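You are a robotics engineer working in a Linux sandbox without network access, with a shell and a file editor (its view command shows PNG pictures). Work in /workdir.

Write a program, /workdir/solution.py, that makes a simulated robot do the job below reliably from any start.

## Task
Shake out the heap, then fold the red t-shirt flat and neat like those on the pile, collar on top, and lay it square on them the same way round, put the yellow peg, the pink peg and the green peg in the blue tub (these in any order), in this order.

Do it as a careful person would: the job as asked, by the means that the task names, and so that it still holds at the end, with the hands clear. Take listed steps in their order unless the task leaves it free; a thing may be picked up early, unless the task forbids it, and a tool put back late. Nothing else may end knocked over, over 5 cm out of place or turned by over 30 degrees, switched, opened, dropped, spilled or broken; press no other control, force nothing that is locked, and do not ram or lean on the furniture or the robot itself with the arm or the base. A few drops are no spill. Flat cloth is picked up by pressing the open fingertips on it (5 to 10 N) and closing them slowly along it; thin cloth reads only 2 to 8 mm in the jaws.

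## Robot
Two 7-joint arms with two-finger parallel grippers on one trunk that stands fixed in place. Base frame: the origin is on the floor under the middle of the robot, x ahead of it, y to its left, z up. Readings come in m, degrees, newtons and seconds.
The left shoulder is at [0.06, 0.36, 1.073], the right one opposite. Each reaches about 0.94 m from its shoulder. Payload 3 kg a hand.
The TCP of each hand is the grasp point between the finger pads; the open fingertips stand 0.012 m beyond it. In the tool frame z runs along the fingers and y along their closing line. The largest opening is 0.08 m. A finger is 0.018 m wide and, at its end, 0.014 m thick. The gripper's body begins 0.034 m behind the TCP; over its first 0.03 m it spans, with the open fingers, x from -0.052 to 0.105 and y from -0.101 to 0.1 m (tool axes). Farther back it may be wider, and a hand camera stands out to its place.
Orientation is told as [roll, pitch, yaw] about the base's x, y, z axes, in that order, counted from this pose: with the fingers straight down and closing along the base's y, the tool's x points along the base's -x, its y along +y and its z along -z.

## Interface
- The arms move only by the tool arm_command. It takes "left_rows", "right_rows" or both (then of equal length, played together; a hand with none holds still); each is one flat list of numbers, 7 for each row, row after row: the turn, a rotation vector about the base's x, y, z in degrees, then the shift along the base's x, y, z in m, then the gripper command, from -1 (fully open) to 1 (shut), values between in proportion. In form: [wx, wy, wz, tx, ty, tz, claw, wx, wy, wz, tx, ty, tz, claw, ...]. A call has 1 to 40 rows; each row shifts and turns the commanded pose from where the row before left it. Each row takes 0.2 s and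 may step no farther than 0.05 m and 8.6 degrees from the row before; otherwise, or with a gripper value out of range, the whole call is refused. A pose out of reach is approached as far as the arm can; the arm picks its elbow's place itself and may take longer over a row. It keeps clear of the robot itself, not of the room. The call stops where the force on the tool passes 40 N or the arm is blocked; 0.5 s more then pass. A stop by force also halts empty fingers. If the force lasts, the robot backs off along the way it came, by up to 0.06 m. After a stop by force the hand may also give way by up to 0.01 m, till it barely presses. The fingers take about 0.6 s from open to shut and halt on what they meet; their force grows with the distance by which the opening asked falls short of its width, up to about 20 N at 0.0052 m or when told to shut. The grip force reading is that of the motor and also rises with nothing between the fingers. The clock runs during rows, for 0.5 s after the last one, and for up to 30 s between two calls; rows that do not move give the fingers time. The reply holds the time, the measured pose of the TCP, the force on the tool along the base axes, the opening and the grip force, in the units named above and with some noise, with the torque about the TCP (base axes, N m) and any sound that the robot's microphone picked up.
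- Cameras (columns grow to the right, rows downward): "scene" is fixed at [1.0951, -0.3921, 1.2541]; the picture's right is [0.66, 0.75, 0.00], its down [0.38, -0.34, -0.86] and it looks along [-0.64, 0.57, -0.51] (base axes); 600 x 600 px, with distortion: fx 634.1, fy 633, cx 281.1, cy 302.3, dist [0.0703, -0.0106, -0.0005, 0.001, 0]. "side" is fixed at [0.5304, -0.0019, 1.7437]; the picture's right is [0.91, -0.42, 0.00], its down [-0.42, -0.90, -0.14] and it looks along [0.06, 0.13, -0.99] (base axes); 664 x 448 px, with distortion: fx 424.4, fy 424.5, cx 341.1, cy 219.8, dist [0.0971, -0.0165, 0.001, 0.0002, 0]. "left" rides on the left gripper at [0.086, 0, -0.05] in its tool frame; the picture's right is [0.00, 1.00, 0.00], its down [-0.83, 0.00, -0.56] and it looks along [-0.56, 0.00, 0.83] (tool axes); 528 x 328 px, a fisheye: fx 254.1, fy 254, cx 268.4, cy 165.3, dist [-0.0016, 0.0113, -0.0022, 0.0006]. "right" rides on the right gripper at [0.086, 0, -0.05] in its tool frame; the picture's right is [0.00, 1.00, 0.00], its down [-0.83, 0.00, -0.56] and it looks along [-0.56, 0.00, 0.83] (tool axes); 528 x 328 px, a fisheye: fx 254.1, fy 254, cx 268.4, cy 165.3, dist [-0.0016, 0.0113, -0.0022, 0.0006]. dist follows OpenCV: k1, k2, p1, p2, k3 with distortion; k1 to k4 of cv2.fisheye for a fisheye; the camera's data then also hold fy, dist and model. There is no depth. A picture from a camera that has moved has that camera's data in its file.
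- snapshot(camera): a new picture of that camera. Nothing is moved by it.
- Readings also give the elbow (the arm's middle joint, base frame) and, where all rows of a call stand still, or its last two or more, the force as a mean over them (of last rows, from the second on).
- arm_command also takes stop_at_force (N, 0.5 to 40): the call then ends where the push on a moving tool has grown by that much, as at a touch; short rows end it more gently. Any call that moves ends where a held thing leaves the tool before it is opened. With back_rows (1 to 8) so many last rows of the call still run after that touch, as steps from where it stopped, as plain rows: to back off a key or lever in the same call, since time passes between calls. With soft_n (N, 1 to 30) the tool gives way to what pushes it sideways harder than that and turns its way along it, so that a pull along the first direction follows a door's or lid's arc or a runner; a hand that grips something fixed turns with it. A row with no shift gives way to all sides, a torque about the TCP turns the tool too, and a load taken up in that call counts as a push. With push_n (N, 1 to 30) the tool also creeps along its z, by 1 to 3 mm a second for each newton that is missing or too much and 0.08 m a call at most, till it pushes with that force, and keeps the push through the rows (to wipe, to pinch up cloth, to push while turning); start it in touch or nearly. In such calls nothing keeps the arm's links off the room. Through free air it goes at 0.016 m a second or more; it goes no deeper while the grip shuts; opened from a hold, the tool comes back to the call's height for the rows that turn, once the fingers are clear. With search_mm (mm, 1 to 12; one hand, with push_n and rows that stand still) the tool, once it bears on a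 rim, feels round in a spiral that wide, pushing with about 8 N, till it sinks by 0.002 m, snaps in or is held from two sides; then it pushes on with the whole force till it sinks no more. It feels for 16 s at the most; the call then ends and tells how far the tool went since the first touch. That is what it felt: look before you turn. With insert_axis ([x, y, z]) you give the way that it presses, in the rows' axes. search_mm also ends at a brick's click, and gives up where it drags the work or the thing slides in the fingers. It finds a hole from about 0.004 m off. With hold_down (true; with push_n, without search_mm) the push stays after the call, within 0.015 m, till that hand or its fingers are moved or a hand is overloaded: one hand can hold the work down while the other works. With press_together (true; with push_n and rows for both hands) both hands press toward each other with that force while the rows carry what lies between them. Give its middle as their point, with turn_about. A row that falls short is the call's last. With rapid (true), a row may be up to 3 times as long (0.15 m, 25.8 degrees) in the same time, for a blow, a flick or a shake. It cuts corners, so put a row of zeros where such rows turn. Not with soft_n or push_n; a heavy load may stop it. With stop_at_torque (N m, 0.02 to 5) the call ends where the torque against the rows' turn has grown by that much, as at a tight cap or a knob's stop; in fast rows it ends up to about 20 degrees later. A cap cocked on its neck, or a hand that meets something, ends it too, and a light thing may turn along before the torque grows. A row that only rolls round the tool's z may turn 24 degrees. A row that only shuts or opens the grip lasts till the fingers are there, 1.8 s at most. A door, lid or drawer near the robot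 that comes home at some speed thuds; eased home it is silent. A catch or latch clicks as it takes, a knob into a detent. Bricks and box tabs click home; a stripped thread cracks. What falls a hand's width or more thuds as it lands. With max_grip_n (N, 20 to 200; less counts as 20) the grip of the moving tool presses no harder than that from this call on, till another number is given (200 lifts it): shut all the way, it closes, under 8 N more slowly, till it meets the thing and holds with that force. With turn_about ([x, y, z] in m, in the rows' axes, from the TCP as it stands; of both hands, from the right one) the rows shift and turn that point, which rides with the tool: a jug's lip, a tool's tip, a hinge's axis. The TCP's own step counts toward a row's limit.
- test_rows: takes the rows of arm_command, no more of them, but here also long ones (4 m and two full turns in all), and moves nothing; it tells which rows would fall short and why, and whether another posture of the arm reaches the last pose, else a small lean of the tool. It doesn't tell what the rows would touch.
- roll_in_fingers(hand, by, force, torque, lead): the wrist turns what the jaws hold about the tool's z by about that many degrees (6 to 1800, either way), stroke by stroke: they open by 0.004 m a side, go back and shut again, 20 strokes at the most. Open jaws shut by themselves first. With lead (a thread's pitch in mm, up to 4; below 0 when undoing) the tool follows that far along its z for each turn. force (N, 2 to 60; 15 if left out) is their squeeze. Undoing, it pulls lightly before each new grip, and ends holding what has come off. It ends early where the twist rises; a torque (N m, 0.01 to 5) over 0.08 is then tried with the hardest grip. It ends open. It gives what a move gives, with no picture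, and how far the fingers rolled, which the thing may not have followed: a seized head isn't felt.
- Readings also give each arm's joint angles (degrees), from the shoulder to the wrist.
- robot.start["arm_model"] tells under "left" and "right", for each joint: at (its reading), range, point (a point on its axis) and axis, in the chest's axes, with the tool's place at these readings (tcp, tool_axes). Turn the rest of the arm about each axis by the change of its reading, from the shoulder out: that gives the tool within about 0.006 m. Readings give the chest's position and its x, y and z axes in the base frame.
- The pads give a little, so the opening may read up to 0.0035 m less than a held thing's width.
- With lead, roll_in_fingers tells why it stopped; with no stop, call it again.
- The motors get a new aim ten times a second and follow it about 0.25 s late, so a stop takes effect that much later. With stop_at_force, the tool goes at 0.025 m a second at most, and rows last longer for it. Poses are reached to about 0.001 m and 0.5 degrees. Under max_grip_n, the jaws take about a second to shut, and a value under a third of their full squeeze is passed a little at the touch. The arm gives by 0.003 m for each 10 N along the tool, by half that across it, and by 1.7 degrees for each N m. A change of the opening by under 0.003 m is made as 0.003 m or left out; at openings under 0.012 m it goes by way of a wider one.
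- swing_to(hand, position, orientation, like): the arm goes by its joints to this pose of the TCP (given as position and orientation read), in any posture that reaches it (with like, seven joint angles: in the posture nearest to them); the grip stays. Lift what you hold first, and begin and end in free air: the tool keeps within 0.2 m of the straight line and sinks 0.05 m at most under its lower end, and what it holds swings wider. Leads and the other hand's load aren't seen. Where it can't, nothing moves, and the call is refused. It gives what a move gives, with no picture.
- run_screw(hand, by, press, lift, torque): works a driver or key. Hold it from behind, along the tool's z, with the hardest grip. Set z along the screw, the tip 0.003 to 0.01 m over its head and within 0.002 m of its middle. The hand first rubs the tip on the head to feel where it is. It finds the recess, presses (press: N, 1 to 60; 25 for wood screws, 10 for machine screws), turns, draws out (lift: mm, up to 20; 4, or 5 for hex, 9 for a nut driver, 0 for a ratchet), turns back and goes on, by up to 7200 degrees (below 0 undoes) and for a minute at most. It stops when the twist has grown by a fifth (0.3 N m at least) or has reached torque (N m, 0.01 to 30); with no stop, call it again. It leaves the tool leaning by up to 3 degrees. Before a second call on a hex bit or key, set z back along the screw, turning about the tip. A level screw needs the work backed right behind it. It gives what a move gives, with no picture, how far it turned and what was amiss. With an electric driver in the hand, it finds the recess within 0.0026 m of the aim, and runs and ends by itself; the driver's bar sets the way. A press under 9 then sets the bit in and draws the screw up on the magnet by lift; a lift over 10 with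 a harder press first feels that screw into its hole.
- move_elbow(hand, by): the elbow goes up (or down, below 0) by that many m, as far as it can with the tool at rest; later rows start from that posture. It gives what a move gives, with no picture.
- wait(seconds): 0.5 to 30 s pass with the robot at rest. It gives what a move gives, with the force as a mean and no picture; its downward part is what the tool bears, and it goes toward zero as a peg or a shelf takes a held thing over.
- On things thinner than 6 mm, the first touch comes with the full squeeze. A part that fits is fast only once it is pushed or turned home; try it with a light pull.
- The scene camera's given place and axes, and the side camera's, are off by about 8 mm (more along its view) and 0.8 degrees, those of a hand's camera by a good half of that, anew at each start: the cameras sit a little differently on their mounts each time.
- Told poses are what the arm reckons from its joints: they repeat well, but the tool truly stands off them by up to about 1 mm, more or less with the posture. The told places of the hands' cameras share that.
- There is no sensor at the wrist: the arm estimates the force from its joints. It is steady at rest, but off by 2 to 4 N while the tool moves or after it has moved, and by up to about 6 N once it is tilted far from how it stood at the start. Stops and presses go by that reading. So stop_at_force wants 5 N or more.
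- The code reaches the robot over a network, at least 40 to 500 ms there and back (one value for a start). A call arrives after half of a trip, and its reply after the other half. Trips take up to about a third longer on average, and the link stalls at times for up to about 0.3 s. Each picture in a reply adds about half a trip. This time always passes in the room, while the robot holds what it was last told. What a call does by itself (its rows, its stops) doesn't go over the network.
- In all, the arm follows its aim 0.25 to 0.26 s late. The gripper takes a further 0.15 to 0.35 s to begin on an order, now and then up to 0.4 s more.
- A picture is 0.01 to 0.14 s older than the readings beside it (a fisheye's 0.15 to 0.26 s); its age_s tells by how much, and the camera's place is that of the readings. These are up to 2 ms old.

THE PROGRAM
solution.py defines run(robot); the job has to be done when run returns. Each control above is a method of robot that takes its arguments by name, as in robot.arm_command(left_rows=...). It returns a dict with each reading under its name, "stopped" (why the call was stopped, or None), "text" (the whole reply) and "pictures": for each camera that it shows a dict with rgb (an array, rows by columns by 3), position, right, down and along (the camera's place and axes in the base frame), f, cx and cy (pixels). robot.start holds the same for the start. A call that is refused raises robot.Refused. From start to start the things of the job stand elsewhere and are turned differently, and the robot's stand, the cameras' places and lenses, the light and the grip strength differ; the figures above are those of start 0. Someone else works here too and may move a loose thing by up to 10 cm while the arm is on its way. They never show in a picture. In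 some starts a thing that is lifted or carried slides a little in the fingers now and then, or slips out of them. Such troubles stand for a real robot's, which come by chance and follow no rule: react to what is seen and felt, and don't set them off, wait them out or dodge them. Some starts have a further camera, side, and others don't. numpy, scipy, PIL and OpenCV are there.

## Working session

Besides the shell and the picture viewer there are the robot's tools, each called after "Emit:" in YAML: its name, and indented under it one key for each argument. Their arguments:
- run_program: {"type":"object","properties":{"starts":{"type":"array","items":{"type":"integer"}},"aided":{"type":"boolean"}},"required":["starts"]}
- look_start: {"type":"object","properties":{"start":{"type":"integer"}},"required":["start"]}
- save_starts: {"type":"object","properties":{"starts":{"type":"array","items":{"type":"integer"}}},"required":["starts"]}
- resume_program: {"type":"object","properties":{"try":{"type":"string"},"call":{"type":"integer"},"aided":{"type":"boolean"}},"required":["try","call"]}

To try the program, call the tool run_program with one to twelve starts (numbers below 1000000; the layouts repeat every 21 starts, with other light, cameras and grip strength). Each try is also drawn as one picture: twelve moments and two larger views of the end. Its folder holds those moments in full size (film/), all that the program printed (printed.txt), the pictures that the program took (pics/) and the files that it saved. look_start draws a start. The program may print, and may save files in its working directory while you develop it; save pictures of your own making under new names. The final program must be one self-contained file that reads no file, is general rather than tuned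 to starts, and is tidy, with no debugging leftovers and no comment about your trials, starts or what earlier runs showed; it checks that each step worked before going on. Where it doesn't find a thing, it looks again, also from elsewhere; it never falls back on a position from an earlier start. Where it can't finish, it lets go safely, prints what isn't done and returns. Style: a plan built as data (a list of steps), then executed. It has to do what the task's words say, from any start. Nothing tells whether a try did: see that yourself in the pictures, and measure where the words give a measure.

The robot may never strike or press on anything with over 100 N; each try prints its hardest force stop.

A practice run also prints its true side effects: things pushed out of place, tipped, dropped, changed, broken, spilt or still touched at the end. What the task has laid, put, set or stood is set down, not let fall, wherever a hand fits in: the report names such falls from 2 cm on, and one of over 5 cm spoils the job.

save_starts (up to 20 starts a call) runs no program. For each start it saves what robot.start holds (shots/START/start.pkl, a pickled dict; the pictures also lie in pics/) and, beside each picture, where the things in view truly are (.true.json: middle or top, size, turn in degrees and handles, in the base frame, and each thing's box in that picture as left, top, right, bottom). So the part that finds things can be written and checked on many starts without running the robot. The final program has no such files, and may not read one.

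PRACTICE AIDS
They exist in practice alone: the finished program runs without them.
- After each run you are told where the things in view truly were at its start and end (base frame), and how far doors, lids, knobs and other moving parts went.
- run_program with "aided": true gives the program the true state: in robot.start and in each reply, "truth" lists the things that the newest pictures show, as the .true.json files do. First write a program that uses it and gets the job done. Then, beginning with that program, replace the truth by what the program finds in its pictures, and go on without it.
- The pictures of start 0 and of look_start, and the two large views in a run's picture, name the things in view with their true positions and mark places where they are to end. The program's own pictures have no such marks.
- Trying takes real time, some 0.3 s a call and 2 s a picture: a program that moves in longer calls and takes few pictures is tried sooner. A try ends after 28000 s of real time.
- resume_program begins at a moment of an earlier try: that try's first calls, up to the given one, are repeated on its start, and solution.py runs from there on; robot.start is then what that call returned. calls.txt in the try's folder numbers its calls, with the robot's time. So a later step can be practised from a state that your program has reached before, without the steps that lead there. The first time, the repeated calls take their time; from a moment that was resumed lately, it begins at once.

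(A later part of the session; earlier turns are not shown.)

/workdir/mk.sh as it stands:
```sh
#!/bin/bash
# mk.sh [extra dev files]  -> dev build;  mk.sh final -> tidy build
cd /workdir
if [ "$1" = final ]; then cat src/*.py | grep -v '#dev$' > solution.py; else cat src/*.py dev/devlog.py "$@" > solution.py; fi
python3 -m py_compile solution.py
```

```bash
cd /workdir && cat src/e_station.py src/h_pegs.py
```

```text
# ------------------------------------------------------------------- station

EDGE_ROUNDING = 0.007            # the flat top begins this far behind the edge that is seen
USUAL_TABLE_TOP = 0.74           # good enough to look by, until the top has been felt
BASKET_HEIGHT, TUB_HEIGHT, PILE_HEIGHT, STACK_HEIGHT = 0.09, 0.05, 0.042, 0.075
TUB_SIZE, PILE_SIZE = np.array([0.14, 0.12]), np.array([0.229, 0.189])


class Station:
    """The robot at its table: what it has seen there, and how it keeps clear of it."""

    def __init__(self, robot):
        self.robot, self.arms = robot, Arms(robot)
        self.top = USUAL_TABLE_TOP
        self.edge = None
        self.lane = None             # right and left bound of the free stretch round the heap
        self.things = {}             # name: (map, height)
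        self.heights = np.zeros(MAP_XY.shape[:2], np.float32)
        self.views = []              # those of the last look,
        self.shirt = None            # and the map of the shirt in them
        self.holds = {}              # hand: its yaw when the cloth that it holds runs along y to the other hand
        self.pile = self.home = None  # where the pile is, and where it belongs
        self.under_shirt = None      # the pile's place less the shirt's, once that lies on it

    @property
    def mid(self):
        return float(np.mean(self.lane))

    # -- looking

    def view(self, camera):
        picture = self.robot.snapshot(camera=camera)["pictures"][camera]
        in_the_way = [self.arms.balls(h, self.arms.pose(h)) for h in HANDS if h != camera]
        return View(picture, self.arms.frame, np.vstack(in_the_way))

    def lookout(self, hand):
        return self.arms.leaning(hand, (self.edge + 0.16, self.mid + 0.2 * SIDE[hand]), self.top + 0.43, -90 * SIDE[hand])

    def aside(self, hand):
        return pose((self.edge + 0.03, self.mid + 0.36 * SIDE[hand]), self.top + 0.38, -60 * SIDE[hand])

    def look(self, hands=HANDS):
        """Look at the lane from its sides."""
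        self.arms.move({h: self.lookout(h) for h in hands}, speed=0.24, gaps=dict.fromkeys(hands, FULL_GAP), rest=1)
        self.views = [self.view(h) for h in hands]
        self.shirt = shirt_map(self.views, self.top + 0.006)
        dump('look', self, self.shirt)  #dev

    def look_over(self, hand, xy, yaw, height=0.36):
        """Look down on a place with one hand."""
        p = self.arms.leaning(hand, np.asarray(xy) - 0.3 * height * towards(yaw), self.top + height, yaw)
        self.arms.move({hand: p}, rest=1)
        self.views = [self.view(hand)]
        dump('over', self)  #dev
        return self.views

    # -- keeping clear

    def chart(self, name, mask, height):
        self.things[name] = mask, height
        self.heights = self.heights_without()

    def unchart(self, name):
        self.things.pop(name, None)
        self.heights = self.heights_without()

    def heights_without(self, *left_out):
        return np.max([grown(m, 0.012) * np.float32(h) for name, (m, h) in self.things.items() if name not in left_out], axis=0)

    def free(self, xy):
        """Whether these places are on the bare table."""
        return (sample(self.heights, xy) == 0) & (np.asarray(xy)[..., 0] > self.edge + 0.012)

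    def clears(self, p, heights=None):
        """Whether the hand's body is above the table and the things on it at these poses."""
        under = p[..., None, :3] + UNDERSIDE @ np.swapaxes(tool_axes(p), -1, -2)
        return (under[..., 2] > self.top + sample(self.heights if heights is None else heights, under) + 0.004).all(axis=-1)

    def leaves_room(self, hand, p, room=0.01):
        return self.arms.room_between({hand: p, OTHER[hand]: self.arms.pose(OTHER[hand])}) > room

    def grasp_poses(self, hand, xy, z, axis, slack, most_roll):
        """Poses, best first with their costs, that close across the axis give or take slack degrees."""
        off, flip, pitch, roll = np.array(list(itertools.product(
            range(-slack, slack + 1, 15), (0, 180), (0, -10, 10, -18, 18, -24), range(-most_roll, most_roll + 1, 4)))).T
        yaw = self.arms.unwound(hand, xy, axis + off + flip)
        poses = pose(np.broadcast_to(xy, (len(yaw), 2)), z, yaw, towards(yaw) * pitch[:, None] + towards(yaw + 90) * roll[:, None])
        costs = abs(off) / 45 + abs(pitch) / 20 + (roll / 5) ** 2 + abs(yaw + 60 * SIDE[hand]) / 120
        best = {}
        for i in sorted(np.flatnonzero(self.arms.reaches(hand, poses) & self.clears(poses)), key=costs.__getitem__):
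            best.setdefault(yaw[i], (costs[i], poses[i]))
        return list(best.values())

    # -- survey

    def find_table(self):
        arms = self.arms
        arms.frame = 0.0
        arms.move({h: pose((0.42, 0.22 * SIDE[h]), self.top + 0.46, 0.0) for h in HANDS},
                  gaps=dict.fromkeys(HANDS, FULL_GAP), rest=1)
        self.views = [self.view(h) for h in HANDS]
        dump('first', self)  #dev
        arms.frame, edge = near_edge(self.views, self.top)
        self.edge = edge + EDGE_ROUNDING
        heap = shirt_map([View(view.picture, arms.frame) for view in self.views], self.top + 0.02)
        if area(heap) < 0.005:
            heap = shirt_map([self.view("scene")], self.top + 0.03)
        if area(heap) < 0.005:
            raise Trouble("the red t-shirt is not to be seen")
        self.lane = middle(heap)[1] + np.array([-0.3, 0.3])
        note('TABLE', arms.frame, self.edge, self.lane)  #dev

    def find_lane(self):
        """Chart what stands to either side of the shirt, as the hand above that side sees its top."""
        self.arms.move({h: pose((self.edge + 0.03, self.mid + 0.27 * SIDE[h]), self.top + 0.44, 0.0) for h in HANDS},
                       gaps=dict.fromkeys(HANDS, FULL_GAP), rest=1)
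        self.views = [self.view(h) for h in HANDS]
        self.shirt = shirt_map(self.views, self.top + 0.006)
        if area(self.shirt) < 0.005:
            raise Trouble("the red t-shirt is not to be seen")
        self.chart_sides(*self.views)
        dump('lane', self, self.shirt)  #dev
        note('LANE', self.lane, self.lane[1] - self.lane[0])  #dev

    def chart_sides(self, left, right):
        on_table = (MAP_XY[..., 0] > self.edge + 0.02) & (MAP_XY[..., 0] < self.edge + 0.5)
        pale = common_part([right], self.top + BASKET_HEIGHT, pale_pixels)
        low = common_part([left], self.top + 0.045, lambda view: view.colour("green") | view.colour("blue"))
        found = {"basket": (ndimage.binary_fill_holes(closed(pale & on_table, 0.03)), BASKET_HEIGHT + 0.008, 0.02),
                 "low things": (closed(low & on_table, 0.006), TUB_HEIGHT, 0.015)}
        covered = grown(self.shirt, 0.03) & (self.heights > 0)
        self.things = {name: (mask & covered, height) for name, (mask, height) in self.things.items()}
        for name, (mask, height, least) in found.items():
            self.chart(name, opened(mask, least) | self.things.get(name, [False])[0], height)
        taken = MAP_Y[np.any([mask[MAP_X < self.edge + 0.36] for mask, _ in self.things.values()], axis=(0, 1))]
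        self.lane = np.array([taken[taken < self.mid].max(initial=self.mid - 0.3),
                              taken[taken > self.mid].min(initial=self.mid + 0.3)])

    def feel_top(self):
        arms = self.arms
        places = MAP_XY[~grown(self.shirt | (self.heights > 0), 0.11) & (MAP_XY[..., 0] > self.edge + 0.03)]
        xy = places[np.linalg.norm(places - (self.edge, self.mid - 0.1), axis=1).argmin()]
        p = arms.leaning("right", xy, self.top + TIP + 0.025, 90.0)
        arms.move({"right": [shifted(p, dz=0.12), p]}, gaps={"right": 0.02})
        if arms.feel("right", shifted(p, dz=-0.06), speed=0.009) < 0.003:
            raise Trouble("the table's top was not felt")
        self.top = arms.pose("right")[2] - TIP
        note('TOP', self.top)  #dev
        arms.move({"right": shifted(p, dz=0.12)})


def survey(station):
    station.find_table()
    station.find_lane()
    station.feel_top()


# ---------------------------------------------------------------------- pegs

# Where each peg goes: how far along the tub from its middle, and how much higher than it lay on the table.
PEGS = {"yellow": (0.02, 0.008), "pink": (-0.02, 0.008), "green": (0.0, 0.024)}
PEG_HEIGHT = 0.018
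PEG_GAP = 0.04                   # the jaws' opening on the way down to a peg


def nearest_hand(station, xy):
    return min(HANDS, key=lambda h: np.linalg.norm(xy - station.arms.shoulder(h)[:2]))


def tub_in(station, views):
    """Middle and heading of the tub's long side, or None; charts it."""
    blue = footprint(views, station.top + 0.002, station.top + TUB_HEIGHT,
                     lambda view: ndimage.binary_fill_holes(view.colour("blue")))
    mask = largest(opened(blue, 0.025))
    if not 0.75 < area(mask) / TUB_SIZE.prod() < 1.25:
        return None
    centre, angle, size = rectangle(mask, 0.0)
    note('TUB', centre, angle, size, truth('blue tub', station))  #dev
    station.chart("tub", mask, TUB_HEIGHT)
    return centre, angle if size[0] > size[1] else angle + 90


def peg_in(station, views, colour):
    """The map of this peg, or None."""
    z = station.top + 0.6 * PEG_HEIGHT
    cloth = grown(opened(common_part(views, z, lambda view: shirt_pixels(view) | view.colour("green")), 0.022), 0.025)
    mask = common_part(views, z, lambda view: view.colour(colour)) & (MAP_XY[..., 0] > station.edge - 0.03)
    found = [m for m in pieces(grown(mask, 0.004)) if 0.0008 < area(m) < 0.006 and cloth[m].mean() < 0.6]
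    return max((m for m in found if 0.04 < rectangle(m, 0.0)[2].max() < 0.13), key=area, default=None)


def pegs_in(station, views, colours):
    """The map of those of these pegs that show."""
    pegs = [peg_in(station, views, colour) for colour in colours]
    return np.any([np.zeros(MAP_XY.shape[:2], bool), *(peg for peg in pegs if peg is not None)], axis=0)


def look_for(station, hand, finder, what, near, yaw=None, height=0.33):
    """Look at a place, then from other sides of it, till the finder gives something."""
    for *shift, higher in ((0, 0, 0), (0, 0.12, 0.1), (0, -0.15, 0.1), (0.1, 0, 0.1)):
        found = finder(station.look_over(hand, np.add(near, shift), -90 * SIDE[hand] if yaw is None else yaw, height + higher))
        if found is not None:
            return found
    raise Trouble(f"the {what} is not to be seen")


def peg_grasp(station, hand, peg, others):
    """The pose that takes a peg across its middle, or as near to that as its neighbours allow."""
    centre, axis, _ = rectangle(peg, long_axis(peg))
    room = signed_distance(others | (station.heights > 0) & ~grown(peg, 0.004))
    options = []
    for along in (0.0, -0.01, 0.01, -0.02, 0.02, -0.028, 0.028):
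        xy = centre + along * towards(axis)
        fingers = xy + np.outer((-1, 1), towards(axis + 90)) * (PEG_GAP / 2 + 0.007)
        crowding = max(0.0, 0.016 - sample(room, fingers).min())
        options += [(cost + 30 * abs(along) + 200 * crowding, p)
                    for cost, p in station.grasp_poses(hand, xy, station.top + TIP + 0.005, axis, 15, 12)]
    if not options:
        raise Trouble("no hand fits round the peg")
    return min(options, key=lambda option: option[0])[1]


def pick_peg(station, hand, colour, peg):
    """Take the peg, aiming again from close above it; returns the pose and how far off its middle that is."""
    arms, top = station.arms, station.top
    crowd = pegs_in(station, station.views, set(PEGS) - {colour})
    p = peg_grasp(station, hand, peg, crowd)
    for _ in range(3):
        arms.move({hand: at_height(p, top + 0.14)}, rest=1)
        station.views = [station.view(hand)]
        dump('hover', station)  #dev
        peg = peg_in(station, station.views, colour)
        if peg is None:
            raise Trouble("it has gone from where it lay")
        aimed, p = p, peg_grasp(station, hand, peg, crowd)
        if np.linalg.norm(p[:2] - aimed[:2]) < 0.015:
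            break
    arms.move({hand: [at_height(p, top + 0.11), shifted(p, dz=0.025)]}, gaps={hand: PEG_GAP}, speed=0.12)
    if arms.feel(hand, p) > 0.006:
        raise Trouble("the fingers met something on the way down")
    arms.jaws({hand: 0.0})
    if arms.opening(hand) < 0.006:
        raise Trouble("the fingers closed on nothing")
    return p, (p[:2] - rectangle(peg, 0.0)[0]) @ towards(p[3])


def lower_peg(station, hand, grasp, off_middle, tub, spot):
    """Set the held peg down across the tub, so far along it and above its floor as spot says."""
    arms, top, (centre, angle) = station.arms, station.top, tub
    yaw = arms.unwound(hand, centre, wrap(angle + 90, -70 * SIDE[hand], 180))
    p = pose(centre + spot[0] * towards(angle) + off_middle * towards(yaw), grasp[2] + spot[1], yaw,
             turn(yaw - grasp[3])[:2, :2] @ grasp[4:])
    while not station.clears(p):
        p[2] += 0.002
    way = [at_height(grasp, top + 0.09), at_height(p, top + 0.09), at_height(p, top + 0.073)]
    arms.move({hand: way}, speed=0.12)
    if arms.opening(hand) < 0.006:
        raise Trouble("it slipped out of the fingers")
    if arms.feel(hand, p) > 0.028:
        arms.move({hand: [way[1], way[0], shifted(grasp, dz=0.004)]}, speed=0.1)
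        raise Trouble("it met the tub's rim")
    arms.jaws({hand: arms.opening(hand) + 0.009})


def shows_in_tub(station, tub, colour):
    inside = (np.abs((MAP_XY - tub[0]) @ turn(tub[1])[:2, :2]) < TUB_SIZE / 2 - 0.004).all(axis=-1)
    return area(inside & common_part(station.views, station.top + 0.025, lambda view: view.colour(colour))) > 0.0001


def put_peg(station, colour):
    arms = station.arms
    tub = np.array([station.edge + 0.12, station.lane[1] + 0.08]), 0.0
    hand = nearest_hand(station, tub[0])
    arms.move({OTHER[hand]: station.aside(OTHER[hand]), hand: at_height(arms.pose(hand), station.top + 0.33)},
              gaps={hand: FULL_GAP})
    for _ in range(7):
        tub = look_for(station, hand, lambda views: tub_in(station, views), "tub", tub[0] + (0.0, 0.05))
        peg = peg_in(station, station.views, colour)
        if shows_in_tub(station, tub, colour) and (peg is None or np.linalg.norm(middle(peg) - tub[0]) < 0.05):
            return
        if peg is None:
            peg = look_for(station, hand, lambda views: peg_in(station, views, colour), colour + " peg", tub[0] + (0.0, 0.15))
        note('PEG', colour, rectangle(peg, long_axis(peg)), truth(colour + ' peg', station))  #dev
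        if np.linalg.norm(middle(peg) - tub[0]) < 0.045:
            return
        try:
            lower_peg(station, hand, *pick_peg(station, hand, colour, peg), tub, PEGS[colour])
        except Trouble as trouble:
            print(f"The {colour} peg needs another go: {trouble}")
            arms.jaws({hand: min(arms.opening(hand) + 0.012, PEG_GAP)})
        arms.move({hand: at_height(arms.pose(hand), station.top + 0.12)})
        arms.gap[hand] = FULL_GAP
    raise Trouble(f"the {colour} peg is not in the tub")
```

```bash
cd /workdir && cat src/f_cloth.py
```

```text
# -------------------------------------------------------------- holding cloth

LEAST_CLOTH = 0.001              # the jaws read more than this while they hold cloth
CLAMP_SPAN = 0.095               # between the hands when both pinch the same fold


def holds_cloth(station, hand):
    return station.arms.gap[hand] == 0 and station.arms.opening(hand) > LEAST_CLOTH


def check_holds(station, hands):
    for hand in hands:
        if not holds_cloth(station, hand):
            raise Trouble(f"the {hand} hand has no cloth")


def pinch(station, poses, gap, push=7):
    """Press the open fingertips on the cloth and close them along it."""
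    arms = station.arms
    arms.move({h: [shifted(p, dz=0.12), shifted(p, dz=0.03), shifted(p, dz=0.012)] for h, p in poses.items()},
              speed=(0.24, 0.2, 0.06), gaps=dict.fromkeys(poses, gap))
    arms.move(poses, speed=0.012, stop_at_force=6)
    if arms.jaws(dict.fromkeys(poses, 0.0), wait_rows=4, push_n=push):
        arms.jaws(dict.fromkeys(poses, 0.0))
    check_holds(station, poses)


def pinch_ends(station, grasps, gap, push=7):
    """Pinch at each hand's pose; the heading beside it is that in which the cloth runs from there."""
    pinch(station, {h: p for h, (p, _) in grasps.items()}, gap, push)
    station.holds.update({h: p[3] + wrap(-inward - 90 * SIDE[h]) for h, (p, inward) in grasps.items()})


def cloth_grasps(station, hand, xy, axis, gap, slack):
    """Costs and poses, best first, that pinch across the axis with both fingertips on the bare table's cloth."""
    return [(cost, p) for cost, p in station.grasp_poses(hand, xy, station.top + TIP, axis, slack, 8)
            if station.free(xy + np.outer((-1, 1), towards(p[3] + 90)) * gap / 2).all()]


def take(station, hand, score, gap=0.06, inward=None):
    """Pinch the shirt at the end that scores highest of those that the hand can get at."""
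    usable = largest(station.shirt & station.free(MAP_XY))
    ends = outline(usable) if usable.any() else []
    while len(ends):
        end = ends[score(ends).argmax()]
        into = heading(middle(usable & (np.linalg.norm(MAP_XY - end, axis=2) < 0.05)) - end)
        runs = into if inward is None else inward
        for _, p in cloth_grasps(station, hand, end + 0.022 * towards(into), runs, gap, 90):
            if station.leaves_room(hand, p):
                note('TAKE', hand, p, runs, end)  #dev
                return pinch_ends(station, {hand: (p, runs)}, gap)
        ends = ends[np.linalg.norm(ends - end, axis=1) > 0.02]
    raise Trouble(f"the {hand} hand can't get at the shirt")


def nearness(place):
    return lambda ends: -np.linalg.norm(ends - place, axis=1)


def release(station, hands):
    arms = station.arms
    arms.jaws({h: max(arms.gap[h], 0.04) for h in hands})
    arms.move({h: shifted(arms.pose(h), dz=0.1 * (arms.pose(h)[2] < station.top + 0.25)) for h in hands}, speed=0.15)


def holding(station, hand, xy, height, facing=0.0):
    """The pose in which a hand holds its end of the cloth over this place, clear of what stands there."""
    arms = station.arms
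    yaw = arms.yaw_within_range(hand, xy, station.holds[hand] + facing)
    height = max(height, sample(station.heights, [xy])[0] + 0.03)
    for rise, tilt in itertools.product((0.0, 0.015, 0.03, 0.06), (0, 10, 20, 30)):
        p = arms.leaning(hand, xy, station.top + height + rise, yaw,
                         least=np.clip(50 * (height - 0.2), 0, 25), besides=-tilt * towards(yaw))
        if station.clears(p):
            break
    return p


def abreast(station, centre, width, height, facing=0.0):
    """Both hands with the cloth between them, on a line at right angles to the heading facing."""
    return {h: holding(station, h, centre + towards(facing + 90 * SIDE[h]) * width / 2, height, facing) for h in HANDS}


def astride(station, centre, facing, height, roll=0.0, most_lean=70.0):
    """Both hands close together on one fold, splayed so that the arms have room; None if they can't be."""
    arms, options = station.arms, {h: [] for h in HANDS}
    for hand, splay in itertools.product(HANDS, range(4, 27, 2)):
        outward = towards(facing + 90 * SIDE[hand])
        p = arms.leaning(hand, centre + outward * CLAMP_SPAN / 2, station.top + height, facing - 90 * SIDE[hand],
                         least=roll, besides=-outward * splay, out=facing)
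        lean = p[4:] @ towards(facing)
        if lean < most_lean + 0.1 and arms.reaches(hand, p) and station.clears(p):
            options[hand].append(((splay - 16) ** 2 / 20 + lean / 2, p))
    best, least = None, np.inf
    for (cost, left), (more, right) in sorted(itertools.product(*options.values()), key=lambda o: o[0][0] + o[1][0]):
        if cost + more < least:
            room = arms.room_between({"left": left, "right": right})
            if room > -0.003 and cost + more + 300 * max(0.008 - room, 0) < least:
                best, least = {"left": left, "right": right}, cost + more + 300 * max(0.008 - room, 0)
    return best


def carry(station, pairs, speed):
    """Move both hands, which hold the cloth, through these pairs of poses."""
    if None in pairs:
        raise Trouble("the hands can't go there together")
    station.arms.move({h: [pair[h] for pair in pairs] for h in HANDS}, speed=speed)
    check_holds(station, HANDS)


def hang(station, drop, slack):
    """Lift the cloth, which then hangs down by drop, draw it taut and shake it; returns the hands' distance."""
    arms, centre, height = station.arms, np.array([station.edge + 0.12, station.mid]), drop + 0.13
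    width = max(np.linalg.norm(arms.pose("left")[:3] - arms.pose("right")[:3]) - 0.02, 0.26)
    carry(station, [{h: shifted(arms.pose(h), dz=0.08) for h in HANDS}, abreast(station, centre, width, height)], 0.2)
    arms.move({h: shifted(arms.pose(h), dy=SIDE[h] * (0.62 - width) / 2) for h in HANDS}, speed=0.025, stop_at_force=5)
    width = arms.pose("left")[1] - arms.pose("right")[1] - slack
    carry(station, [abreast(station, centre, width, height)], 0.1)
    arms.shake(HANDS, strokes=2, depth=0.085)
    note('HANG', width, _spy[0].own())  #dev
    return width


def let_go(station):
    """Lay down whatever the hands hold, and lift them clear."""
    arms = station.arms
    holders = [h for h in HANDS if holds_cloth(station, h)]
    for hand in set(HANDS) - set(holders):
        with contextlib.suppress(Trouble):
            release(station, [hand])
            arms.move({hand: station.aside(hand)})
    if holders:
        way = (station.edge + 0.15, station.mid, station.top + 0.11) - np.mean([arms.pose(h)[:3] for h in holders], axis=0)
        with contextlib.suppress(Trouble):
            if way[2] < 0:
                arms.move({h: [shifted(arms.pose(h), *way[:2]), shifted(arms.pose(h), *way)] for h in holders}, speed=0.15)
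        release(station, holders)


# ------------------------------------------------------ shaking out, spreading

SLANT = 8                        # the hands' line is turned so far as they lay the shirt by a cuff


def print_on(station):
    """The map of the print on the shirt's chest, as far as it shows."""
    return common_part(station.views, station.top + 0.01, lambda view: view.colour("yellow")) & station.shirt


def trail(station, hand):
    """Shake the shirt from one hand and draw it out over the table; the other hand takes its far end."""
    arms, other = station.arms, OTHER[hand]

    def over(x, y, height):
        return holding(station, hand, (station.edge + x, station.mid + SIDE[hand] * y), height)

    arms.move({hand: [shifted(arms.pose(hand), dz=0.12), over(0.14, -0.1, 0.62)], other: [station.aside(other)] * 2})
    check_holds(station, [hand])
    arms.shake([hand])
    arms.move({hand: [over(0.14, -0.13, 0.52), over(0.12, 0.2, 0.18), over(0.11, 0.27, 0.16)]}, speed=0.2)
    check_holds(station, [hand])
    station.look([other])
    take(station, other, lambda ends: -SIDE[hand] * ends[:, 1])


def put_down(station, hand):
    low = holding(station, hand, (station.edge + 0.12, station.mid + SIDE[hand] * 0.17), 0.06)
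    if station.leaves_room(hand, low):
        station.arms.move({hand: low})
    release(station, [hand])


def lay_across(station):
    """Lay the shirt down from the two ends held; the right hand lets go and looks."""
    width = hang(station, 0.33, slack=0.03)
    y = station.mid - np.clip(np.ptp(station.lane) / 2 - 0.045 - (width - 0.06) / 2, -0.05, 0.02)
    carry(station, [abreast(station, np.array([station.edge + x, y]), width - less, height, SLANT) for x, height, less in
                    ((0.02, 0.32, 0.0), (0.08, 0.24, 0.0), (0.28, 0.12, 0.02), (0.31, 0.08, 0.06))], 0.16)
    release(station, ["right"])
    station.look(["right"])


def open_hem(station):
    """The lie of the hem's left corner, if the shirt lies open from its cuffs and the left hand has one; or None."""
    if area(station.shirt) < 0.07 or not holds_cloth(station, "left"):
        return None
    lie = Lie.of(station.shirt, 180 + SLANT, 32)
    return lie.part("hem", 1) and lie.part("hem", -1)


def shake_out(station):
    """Hang the shirt from one far end after another, till it hangs open from both cuffs."""
    clear_lane(station)
    centre = middle(station.shirt)
    station.arms.move({"left": station.aside("left")})
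    take(station, "right", lambda ends: -nearness(centre)(ends) - 2 * np.maximum(ends[:, 0] - station.edge - 0.26, 0))
    trail(station, "right")
    put_down(station, "right")
    trail(station, "left")
    for _ in range(6):
        lay_across(station)
        if open_hem(station):
            return
        if area(station.shirt) < 0.01:
            raise Trouble("the shirt is not to be seen")
        # Hung from a cuff and the hem, it lays its other sleeve towards the robot.
        lie = Lie.of(station.shirt, 0, 64)
        side = 1 if lie.down > 0 else -1
        sleeve = lie.part("sleeve", side)
        if sleeve is None:
            take(station, "right", lambda ends: -ends[:, 0])
            release(station, ["left"])
            trail(station, "right")
        elif side < 0:
            take(station, "right", nearness(sleeve.place(CUFF[0], -CUFF[1])))
        else:
            release(station, ["left"])
            take(station, "left", nearness(sleeve.place(*CUFF)))
            take(station, "right", lambda ends: -ends[:, 1])
    raise Trouble("the shirt does not hang open")


def lay_flat(station, drop, start, end, facing=0.0):
    """Hang the shirt from one side, collar left, and lay it down as the hands go from start to end behind the edge."""
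    width = hang(station, drop, slack=0.012)
    onward = np.sign(end - start)
    room = signed_distance(station.heights > 0)

    def roominess(y):
        lie = Lie(None, (station.edge + end - onward * 0.12, y), -90)
        collar, hem = sample(room, lie.place((0.035, LENGTH - 0.018), (-onward * STRIP_WIDTH / 2,) * 2))
        return min(collar, hem - 0.015, sample(room, lie.place(*PATTERN.T)).min() + 0.04, 0.055) + 0.05 * y

    y = max(station.mid + np.arange(0.15, 0.3, 0.005), key=roominess) - (LENGTH - 0.016) + width / 2
    note('LAY', y, width, station.lane)  #dev
    way = [(start, drop + 0.06), *np.linspace((start, drop - 0.01), (end - onward * 0.05, 0.08), 3), (end, 0.03)]
    carry(station, [abreast(station, np.array([station.edge + x, y]), width, height, facing) for x, height in way], 0.16)
    release(station, HANDS)
    station.look()


def spread(station):
    """Hang the shirt from the cuff and the hem of one side, and lay it across the lane."""
    hem = open_hem(station)
    take(station, "right", nearness(hem.place(LENGTH + 0.03, -HALF_WIDTH - 0.03)), 0.04, hem.down + 190)
    lay_flat(station, 0.44, 0.4, 0.015, SLANT)


def smooth_sides(station):
    """Side, lie of the shoulder and of the hem (or None) for each smooth sleeve, if the collar is to the left."""
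    if area(station.shirt) < 0.06:
        return []
    lie = Lie.of(station.shirt, -90, 28)
    sleeves = {side: lie.part("sleeve", side) for side in (1, -1)}
    return [(side, lie.part("shoulder", side) or sleeve, lie.part("hem", side))
            for side, sleeve in sleeves.items() if sleeve and abs(sleeve.down + 90) < 35]


def face_up(station):
    """Hang the shirt from the shoulder and the hem of a smooth side, till it lies ready to fold."""
    for _ in range(2):
        sides = smooth_sides(station)
        if not sides or fold_line(station):
            return
        side, shoulder, hem = max(sides, key=lambda s: s[2] is not None)
        towards_robot = (area(print_on(station)) > 0.0003) == (side < 0)
        poses = cloth_grasps(station, "left", shoulder.place(0.058, 0.136 * side), shoulder.down, 0.04, 90)
        if not poses:
            raise Trouble("the left hand can't get at the shoulder")
        take(station, "right", nearness((hem or shoulder).place(LENGTH + 0.1, (HALF_WIDTH + 0.1) * side)), 0.04, shoulder.down + 180)
        pinch_ends(station, {"left": (poses[0][1], shoulder.down)}, 0.04)
        lay_flat(station, 0.39, *((0.39, 0.05) if towards_robot else (0.005, 0.345)))


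# ------------------------------------------------------------------- folding

PRINT_DOWN = 0.15                # the print's middle, under the collar
STRIP_WIDTH, STRIP_SKEW = 0.174, 25.0
STRIP_SIZE = np.array([0.435, STRIP_WIDTH + 0.004])
TOP_HALF = 0.217                 # from the collar to the fold across the chest
# The hands' way as they lay a packet down: how far beyond its middle, and how high.
PACKET_WAY = ((0.125, 0.255), (0.125, 0.22), (0.015, 0.128), (-0.02, 0.091), (-0.05, 0.06), (-0.065, 0.045), (-0.08, 0.03))


def fold_line(station):
    """A side and the hands' grasps at the ends of its fold line, if it lies smooth with the chest up; or None."""
    chest = print_on(station)
    for side, shoulder, hem in smooth_sides(station) if area(chest) > 0.002 else ():
        out, grasps = STRIP_WIDTH / 2 * side, {}
        note('FLAT', side, area(chest), middle(chest) - shoulder.place(PRINT_DOWN, 0.0), hem and hem.place(LENGTH, out) - shoulder.place(LENGTH, out))  #dev
        if (hem is None or np.linalg.norm(hem.place(LENGTH, out) - shoulder.place(LENGTH, out)) > 0.06
                or np.linalg.norm(middle(chest) - shoulder.place(PRINT_DOWN, 0.0)) > 0.028):
            continue
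        for hand, lie, down, way_in in (("left", shoulder, 0.017, 1), ("right", hem, LENGTH, -1)):
            inward = lie.down + 90 - 90 * way_in
            options = [(cost + 80 * depth, p) for depth in (0.018, 0.028, 0.04)
                       for cost, p in cloth_grasps(station, hand, lie.place(down + way_in * depth, out), inward, 0.045, 15)]
            if options:
                grasps[hand] = min(options, key=lambda option: option[0])[1], inward
        if len(grasps) == 2:
            return side, grasps
    return None


def strip_place(station):
    """The middle of a skewed strip that lies clear of things, and that both hands can pinch across."""
    room = signed_distance(station.heights > 0)
    places = [np.array([station.edge + x, station.mid + y, 90 - STRIP_SKEW]) for x in (0.17, 0.185) for y in np.arange(-0.05, 0.051, 0.01)]
    for at in sorted(places, key=lambda at: 0.05 * np.hypot(at[0] - station.edge, at[1] - station.mid)
                     - min(sample(room, rim_points(at, STRIP_SIZE)).min(), 0.012)):
        if astride(station, at[:2] + (0.008, 0.0), at[2], TIP + 0.006, most_lean=0):
            return at[:2]
    raise Trouble("there is no place for the folded shirt")


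def fold_sides(station):
    """Lift the shirt along one fold line, so that this side falls under, and lay it down over the other."""
    side, grasps = fold_line(station)
    centre, facing = strip_place(station), -STRIP_SKEW
    note('FOLD', side, grasps, centre)  #dev
    pinch_ends(station, grasps, 0.045, push=9)
    width = hang(station, 0.34, slack=0.012)
    onward = towards(facing) * side
    crease, rest = centre - onward * (STRIP_WIDTH / 2 + 0.002), STRIP_WIDTH - 0.007
    way = ((0.18, 0.42), (0.16, 0.34), (0.0, rest + 0.015), (-0.03, rest + 0.01), (0.01, rest - 0.005),
           (rest / 2 - 0.01, rest / 2 + 0.02), (rest - 0.03, 0.045), (rest - 0.01, 0.03))
    carry(station, [abreast(station, crease + onward * d, width, height, facing) for d, height in way], [0.2] + [0.12] * 7)
    release(station, HANDS)
    station.look()


def folded_shape(station, level, collar_at_print):
    """Middle, heading of the collar and size of the shirt, if it fills a rectangle with the print in its middle line."""
    shirt, chest = shirt_map(station.views, station.top + level), print_on(station)
    if area(chest) < 0.0015 or area(shirt) < 0.02:
        return None
    centre, angle, size = rectangle(shirt, heading(middle(chest) - middle(shirt)) + 180 * (not collar_at_print))
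    off_line = (middle(chest) - centre) @ towards(angle + 90)
    note('SHAPE', centre, angle, size, 'fill', area(shirt) / size.prod(), 'print', (middle(chest) - centre) @ towards(angle), off_line, area(chest))  #dev
    return (centre, angle, size) if area(shirt) / size.prod() > 0.85 and abs(off_line) < 0.02 else None


def strip_shape(station):
    shape = folded_shape(station, 0.01, True)
    return shape if shape and (np.abs(shape[2] - STRIP_SIZE) < (0.035, 0.022)).all() else None


def packet_shape(station, level=0.0):
    shape = folded_shape(station, level + 0.018, False)
    return shape if shape and (np.abs(shape[2] - PILE_SIZE) < 0.025).all() else None


def packet_way(station, centre, facing, level=0.0):
    """The pairs of poses that lay a packet down with its middle here and its collar to the heading facing."""
    return [astride(station, centre + d * towards(facing), facing, level + height) for d, height in PACKET_WAY]


def lift_packet(station, fold, facing, level, gap, roll, goal):
    """Pinch the shirt with both hands across this place, lift it so that it hangs doubled, and bring it to a goal."""
    arms = station.arms
    poses = astride(station, fold, facing, level + TIP + 0.006, roll, most_lean=roll + 2.5)
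    if poses is None:
        raise Trouble("both hands can't get at the fold")
    note('ASTRIDE', poses, arms.room_between(poses))  #dev
    arms.move({h: shifted(p, *(0.03 * towards(facing + 90 * SIDE[h]) - (0.04, 0.0)), 0.2) for h, p in poses.items()},
              gaps=dict.fromkeys(HANDS, gap))
    pinch(station, poses, gap, push=11)
    clear = np.array([max(fold[0], station.edge + 0.16), fold[1]])
    turning = [astride(station, clear + (goal[0] - clear) * k ** 2, facing + (goal[1] - facing) * min(1.5 * k, 1), goal[2])
               for k in (0.0, 0.22, 0.44, 0.67)]
    carry(station, [{h: shifted(p, dz=0.1) for h, p in poses.items()}, *turning], 0.12)
    shot(station, 'hang')  #dev


def lay_packet(station, way):
    carry(station, way, [0.12] + [0.1] * (len(way) - 1))
    release(station, HANDS)


def fold_in_half(station):
    """Lift the strip across its middle, and lay it down at the near right with the collar half on top."""
    centre, collar, size = strip_shape(station)
    first = max(min(station.lane[1] - 0.125, 0.11) - 0.235, station.lane[0] + 0.115)
    for y in np.arange(first, station.mid + 0.01, 0.01):
        place = np.array([station.edge + 0.138, y])
        way = packet_way(station, place, 0.0)
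        if None not in way:
            break
    else:
        raise Trouble("there is no room to lay it down")
    note('PACKET PLACE', place)  #dev
    lift_packet(station, centre + towards(collar) * (size[0] / 2 - TOP_HALF), collar, 0.0, 0.07, 0.0, (place + (0.1, 0.0), 0.0, 0.28))
    lay_packet(station, way)
    station.look()
```

```bash
cd /workdir && cat dev/devlog.py dev/few.py dev/pp.py dev/tp.sh dev/dryp.py; ls runs | tail -8
```

```text
import time, pickle, traceback
_log=open('log.txt','w'); _t0=time.time(); _n=[0]; _spy=[None]
np.set_printoptions(precision=3,suppress=True,linewidth=200)
def note(*a): print(*a,file=_log,flush=True)
def truth(name,st):
    t=_spy[0].truth.get(name)
    if t is None: return None
    return 'truly', turn(-st.arms.frame)@t['centre'], t.get('yaw',0)-st.arms.frame
class Spy:
    def __init__(s,r): s.r=r; s.start=r.start; s.Refused=r.Refused; s.n=0; s.truth={t['name']:t for t in r.start.get('truth',[])}; s.t=r.start['time_s']; _spy[0]=s
    def __getattr__(s,name):
        def f(**k):
            r=getattr(s.r,name)(**k); s.n+=1
            s.truth.update({t['name']:t for t in r.get('truth',[])})
            if 'left_position' in r:
                s.t=r['time_s']
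                o={a:b for a,b in k.items() if 'rows' not in a}
                note(f"  #{s.n} t={r['time_s']} w={time.time()-_t0:.0f} {o or ''}",*[f"{h[0].upper()}{np.array(r[h+'_position'])}{np.array(r[h+'_orientation']).round().astype(int)}F{np.array(r[h+'_force'])} {r[h+'_finger_gap']*1000:.1f}mm {r[h+'_grip_force']}N" for h in HANDS if h+'_rows' in k or name!='arm_command'],(r['stopped'] or '')[:120], r['text'].split('time_s')[0][:240].strip() if not r['stopped'] else '')
            return r
        return f
    def own(s):
        t=s.truth.get('small red t-shirt')
        return None if t is None else np.array(t['own_corners']+[t['neck']])
def shot(st,tag):
    _n[0]+=1; v=st.robot.snapshot(camera='scene')['pictures']['scene']; cv2.imwrite(f'v{_n[0]:02d}_{tag}.jpg',v['rgb'][...,::-1])
def dump(tag,st,mask=None):
    _n[0]+=1; name=f'v{_n[0]:02d}_{tag}'; views=st.views; z=st.top+0.006; own=_spy[0].own()
    if own is not None: own=own@turn(st.arms.frame)
    note('DUMP',name,'call',_spy[0].n,'' if mask is None else f'area {area(mask):.4f}')
    pickle.dump(dict(views=[v.picture for v in views],clear=[np.packbits(v.clear) for v in views],z=z,frame=st.arms.frame,own=own,truth=_spy[0].truth,edge=st.edge,lane=st.lane),open(name+'.pkl','wb'))
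    acc=np.zeros((*MAP_XY.shape[:2],3)); W=np.zeros(MAP_XY.shape[:2])+1e-9
    for v in views:
        rgb,c=v.from_above(z,v.picture['rgb'],v.clear); w=c/(np.linalg.norm(MAP_XY-v.position[:2],axis=2)**2+0.05)**6
        acc+=rgb*w[...,None]; W+=w
    im=np.ascontiguousarray((acc/W[...,None]).astype(np.uint8)[...,::-1])
    if mask is not None and mask.any(): cv2.polylines(im,[cell_of(outline(mask)).astype(np.int32)],True,(255,255,255),1)
    cv2.drawContours(im,cv2.findContours((st.heights>0).astype(np.uint8),cv2.RETR_LIST,cv2.CHAIN_APPROX_NONE)[0],-1,(0,200,255),1)
    if own is not None and mask is not None:
        for p in own: cv2.circle(im,tuple(int(x) for x in cell_of(np.array(p))),4,(255,255,0),1)
    cv2.imwrite(name+'.jpg',im[50:400,190:720][::-1,::-1])
MOST_SETBACKS=2
def run(robot):
    global top_shirt_in
    robot=Spy(robot); st=Station(robot); arms=st.arms
    try:
        survey(st)
        c=middle(st.shirt); arms.move({'left':st.aside('left')})
        take(st,'right',nearness(c-(0.1,0.0)))
        b=middle(st.things['basket'][0]); b[0]=min(b[0],st.edge+0.17)
        xy=arms.pose('right')[:2]
        for w in ((xy,0.35),(b,0.45),(b,0.2)):
            for k in range(3):
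                try: arms.move({'right':holding(st,'right',*w)},speed=0.2); break
                except Trouble as e: note('IGNORED',e)
        release(st,['right'])
        y=max(min(st.lane[1]-0.125,0.11)-0.235,st.lane[0]+0.115)
        for y in np.arange(y,st.mid+0.01,0.01):
            if None not in packet_way(st,np.array([st.edge+0.138,y]),0.0): break
        st.shirt=pile_map(np.array([st.edge+0.138,y,0.0]))
        note('STEP fetch',robot.t)
        try: fetch_pile(st)
        except Trouble as e: print('TROUBLE',e); note('SETBACK',e); st.unchart('packet')
        shot(st,'fetched'); print('fetched',st.pile)
        st.under_shirt=np.zeros(3); top_shirt_in=bare_pile_in
        note('STEP return',robot.t)
        try: return_pile(st)
        except Trouble as e: print('TROUBLE',e); note('SETBACK',e)
        print('returned',st.pile-st.home)
        for colour in []:
            note('STEP peg',colour,robot.t)
            put_peg(st,colour)
        let_go(st)
    except (Trouble,robot.Refused) as e: print('TROUBLE',e); note('SETBACK',e)
    shot(st,'end')
cd /workdir; (python3 dev/dryp.py 0 1 2 3 4 5 6 7 8 10 > /tmp/a.txt 2>&1 &  python3 dev/dryp.py 11 12 13 14 15 17 18 19 20 > /tmp/b.txt 2>&1; wait); cat /tmp/a.txt /tmp/b.txt | cut -c1-330
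exec(open('/workdir/dev/dry.py').read().split("if __name__")[0])
rng=np.random.default_rng(int(os.environ.get('SEED',1)))
def find_pile(st,near):
    if st.fresh:
        st.pile=st.pile+np.r_[rng.normal(0,0.004,2),rng.normal(0,1.5)]; st.fresh=False
    st.log.append(f'({st.pile[0]:.3f},{st.pile[1]:.3f},{st.pile[2]:.0f})')
    st.chart('pile',pile_map(st.pile),STACK_HEIGHT if st.under_shirt is not None else PILE_HEIGHT); return st.pile
def note(*a):
    if a[0]=='SERIES': CUR[0].log.append(f'cost {a[2][0]:.3f}')
    if a[0]=='DRAG': CUR[0].log.append(f'drag {a[2]:.3f}'); CUR[0].fresh=True
    if a[0]=='SLIDE': CUR[0].log.append(a[1][0]+str(a[2])); CUR[0].fresh=True
CUR=[None]
def packet_place(st):
    first = max(min(st.lane[1] - 0.125, 0.11) - 0.235, st.lane[0] + 0.115)
    for y in np.arange(first,st.mid+0.01,0.01):
        place=np.array([st.edge+0.138,y])
        if None not in packet_way(st,place,0.0): return place
def ready(n):
    st=setup(n); CUR[0]=st; st.fresh=False; st.arms.sliding=True; st.log=[]; st.things.pop('low things'); place=packet_place(st)
    st.chart('tub',rect_map(*st.T['blue tub']),0.05); st.chart('pegs',np.any([rect_map(*v) for k,v in st.T.items() if k.endswith('peg')],axis=0),0.018)
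    c,a,_=st.T['folded green t-shirt']; st.pile=np.r_[c[:2],a+90]; st.shirt=rect_map(place,0,[0.226,0.2]); st.look=lambda:None
    return st
if __name__=='__main__':
  for n in map(int,sys.argv[1:]):
    st=ready(n); t0=time.time(); home=st.pile
    try:
        fetch_pile(st); st.log.append('|')
        st.under_shirt=np.zeros(3); return_pile(st); r='ok'
    except Trouble as e: r='TROUBLE '+str(e)
    print(n,home.round(2),*st.log,'off',(st.pile-home).round(3),r,'%.0fs'%(time.time()-t0),flush=True)
037_start10
037_start19
037_start5
037_start7
038_start10
038_start19
038_start5
038_start7
```

```bash
cd /workdir && ./mk.sh dev/few.py && cat dev/dry.py | head -70
```

```text
"""kinematic dry run of the cloth and pile steps on the charted layouts, with made-up shirt shapes"""
exec(open('/workdir/dev/lib.py').read())
import sys
VERB=os.environ.get('V','').split(',')
def note(*a):
    if a[0].strip() in VERB: print('      ',*a)
class _S:
    truth={}
    def own(s): return None
_spy=[_S()]
def rect_map(c,a,s): return polygon(rim_points(np.r_[c[:2],a],np.array(s[:2])))
def chart_of(n): return pickle.load(open(sorted(glob.glob(f'/workdir/runs/03[2-3]_start{n}/chart.pkl'))[-1],'rb'))
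class Kin(Arms):
    def pose(s,h): return s.at[h].copy()
    def opening(s,h): return 0.004 if s.gap[h]==0 else s.gap[h]
    def jaws(s,gaps,**k): s.gap.update(gaps)
    def move(s,ways,speed=0.22,gaps=None,rest=0,**o):
        s.gap.update(gaps or {}); ways={h:[s.at[h],*np.atleast_2d(w)] for h,w in ways.items()}
        if o.get('stop_at_force')==5: ways={h:[w[0],shifted(w[0],dy=SIDE[h]*(s.span-(s.at['left'][1]-s.at['right'][1]))/2)] for h,w in ways.items()}
        bad={}
        for i in range(len(next(iter(ways.values())))-1):
            for t in np.linspace(0,1,7)[1:]:
                for h,w in ways.items():
                    p=s.at[h]=w[i]+(w[i+1]-w[i])*t; sp=s.limb(h,p)[2]
                    if sp<-0.008: bad['reach '+h]=min(bad.get('reach '+h,(0,)),(round(sp,3),i,tuple(p.round(2))))
                    tw=-SIDE[h]*(p[3]-s.bearing(h,p))
                    if not -100<tw<190: bad['twist '+h]=(round(tw),i)
                    u=p[:3]+UNDERSIDE@tool_axes(p).T; u=np.vstack([u,[p[:3]+tool_axes(p)@(0,k*(s.gap[h]/2+0.007),TIP-0.003) for k in(-1,1)]])
                    c=(u[:,2]-s.st.top-sample(s.true,u)*1.0)[sample(s.true,u)>0.01]
                    if len(c) and c.min()<0 and not s.sliding: bad['hit '+h]=min(bad.get('hit '+h,(0,)),(round(c.min(),3),i,tuple(p.round(2))))
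                r=s.room_between(s.at)
                if r<-0.006: bad['room']=min(bad.get('room',(0,)),(round(r,3),i,t))
        if bad:
            import traceback; print('    !',[f.name for f in traceback.extract_stack()[-4:-1]],str(bad).replace('np.float64',''))
        return False
def setup(n):
    d=chart_of(n); st=Station(NoRobot()); st.arms=a=Kin(NoRobot()); a.st=st; a.frame=d['frame']; a.span=0.5; a.sliding=False
    st.edge,st.lane,st.top=d['edge'],d['lane'],d['top']; st.T={k:(turn(-a.frame)@t['centre'],t.get('yaw',0)-a.frame,t['size']) for k,t in d['truth'].items() if 'size' in t and 'centre' in t}
    s0=station_of(glob.glob(f'/workdir/runs/03[2-3]_start{n}/v02*.pkl')[0]); s0.shirt=shirt_map(s0.views,s0.top+0.006); s0.lane=middle(s0.shirt)[1]+np.array([-.3,.3]); s0.chart_sides(*s0.views)
    for k,v in s0.things.items(): st.chart(k,*v)
    st.heap=s0.shirt; st.lane=s0.lane
    a.true=np.max([rect_map(*st.T[k])*np.float32(h) for k,h in(('washing basket',.09),('blue tub',.05),('folded green t-shirt',.042)) if k in st.T],axis=0)
    a.at={h:st.lookout(h) for h in HANDS}
    def look(hands=HANDS): a.move({h:st.lookout(h) for h in hands},gaps=dict.fromkeys(hands,FULL_GAP))
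    st.look=look
    return st
def shape(origin,down,cut=None):
    half=np.array(CORNERS); c=np.vstack([half,half[::-1]*(1,-1)])
    if cut: c=cut(c)
    m=np.zeros(MAP_XY.shape[:2],np.uint8); return cv2.fillPoly(m,[np.round(cell_of(Lie(None,origin,down).place(*c.T))).astype(np.int32)],1)>0
def print_on(st): return st.chest
def flat(st,x,y,down,up):
    st.shirt=shape((x,y),down); st.chest=(np.linalg.norm(MAP_XY-Lie(None,(x,y),down).place(.15,0),axis=2)<0.03)&up
def attempt(f,*a):
    try: return f(*a)
    except Trouble as e: print('    TROUBLE',f.__name__,e)
def cloth(st,rng):
    a=st.arms; st.holds={'left':-90,'right':90}; a.gap={h:0.0 for h in HANDS}; a.at=abreast(st,np.array([st.edge+.14,st.mid]),0.4,0.1); a.span=0.5
    lay_across(st)
    c=a.at['left'][:2]-0.205*towards(90+SLANT); o=c+towards(SLANT)*(0.42-0.275)+rng.normal(0,0.006,2)
    st.shirt=shape(o,180+SLANT,lambda c:np.maximum(c,(0.14,-9)))&(MAP_XY[...,0]>0.4)
    a.span=0.32; attempt(spread,st)
    for up,x,side in((False,0.15,1),(True,0.16,1),(True,0.235,-1)):
        y=a.lay[0]+0.404-a.lay[1]/2+rng.normal(0,0.008); flat(st,st.edge+x+rng.normal(0,0.01),y,-90+rng.normal(0,4),up)
        if side<0: st.shirt&=MAP_XY[...,0]<st.edge+x+0.16
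        else: st.shirt&=MAP_XY[...,0]>st.edge+x-0.16
        a.at={h:st.lookout(h) for h in HANDS}
        if not up:
            a.span=0.36; keep=st.look
            def look(hands=HANDS): keep(hands); st.shirt=st.shirt&False
```

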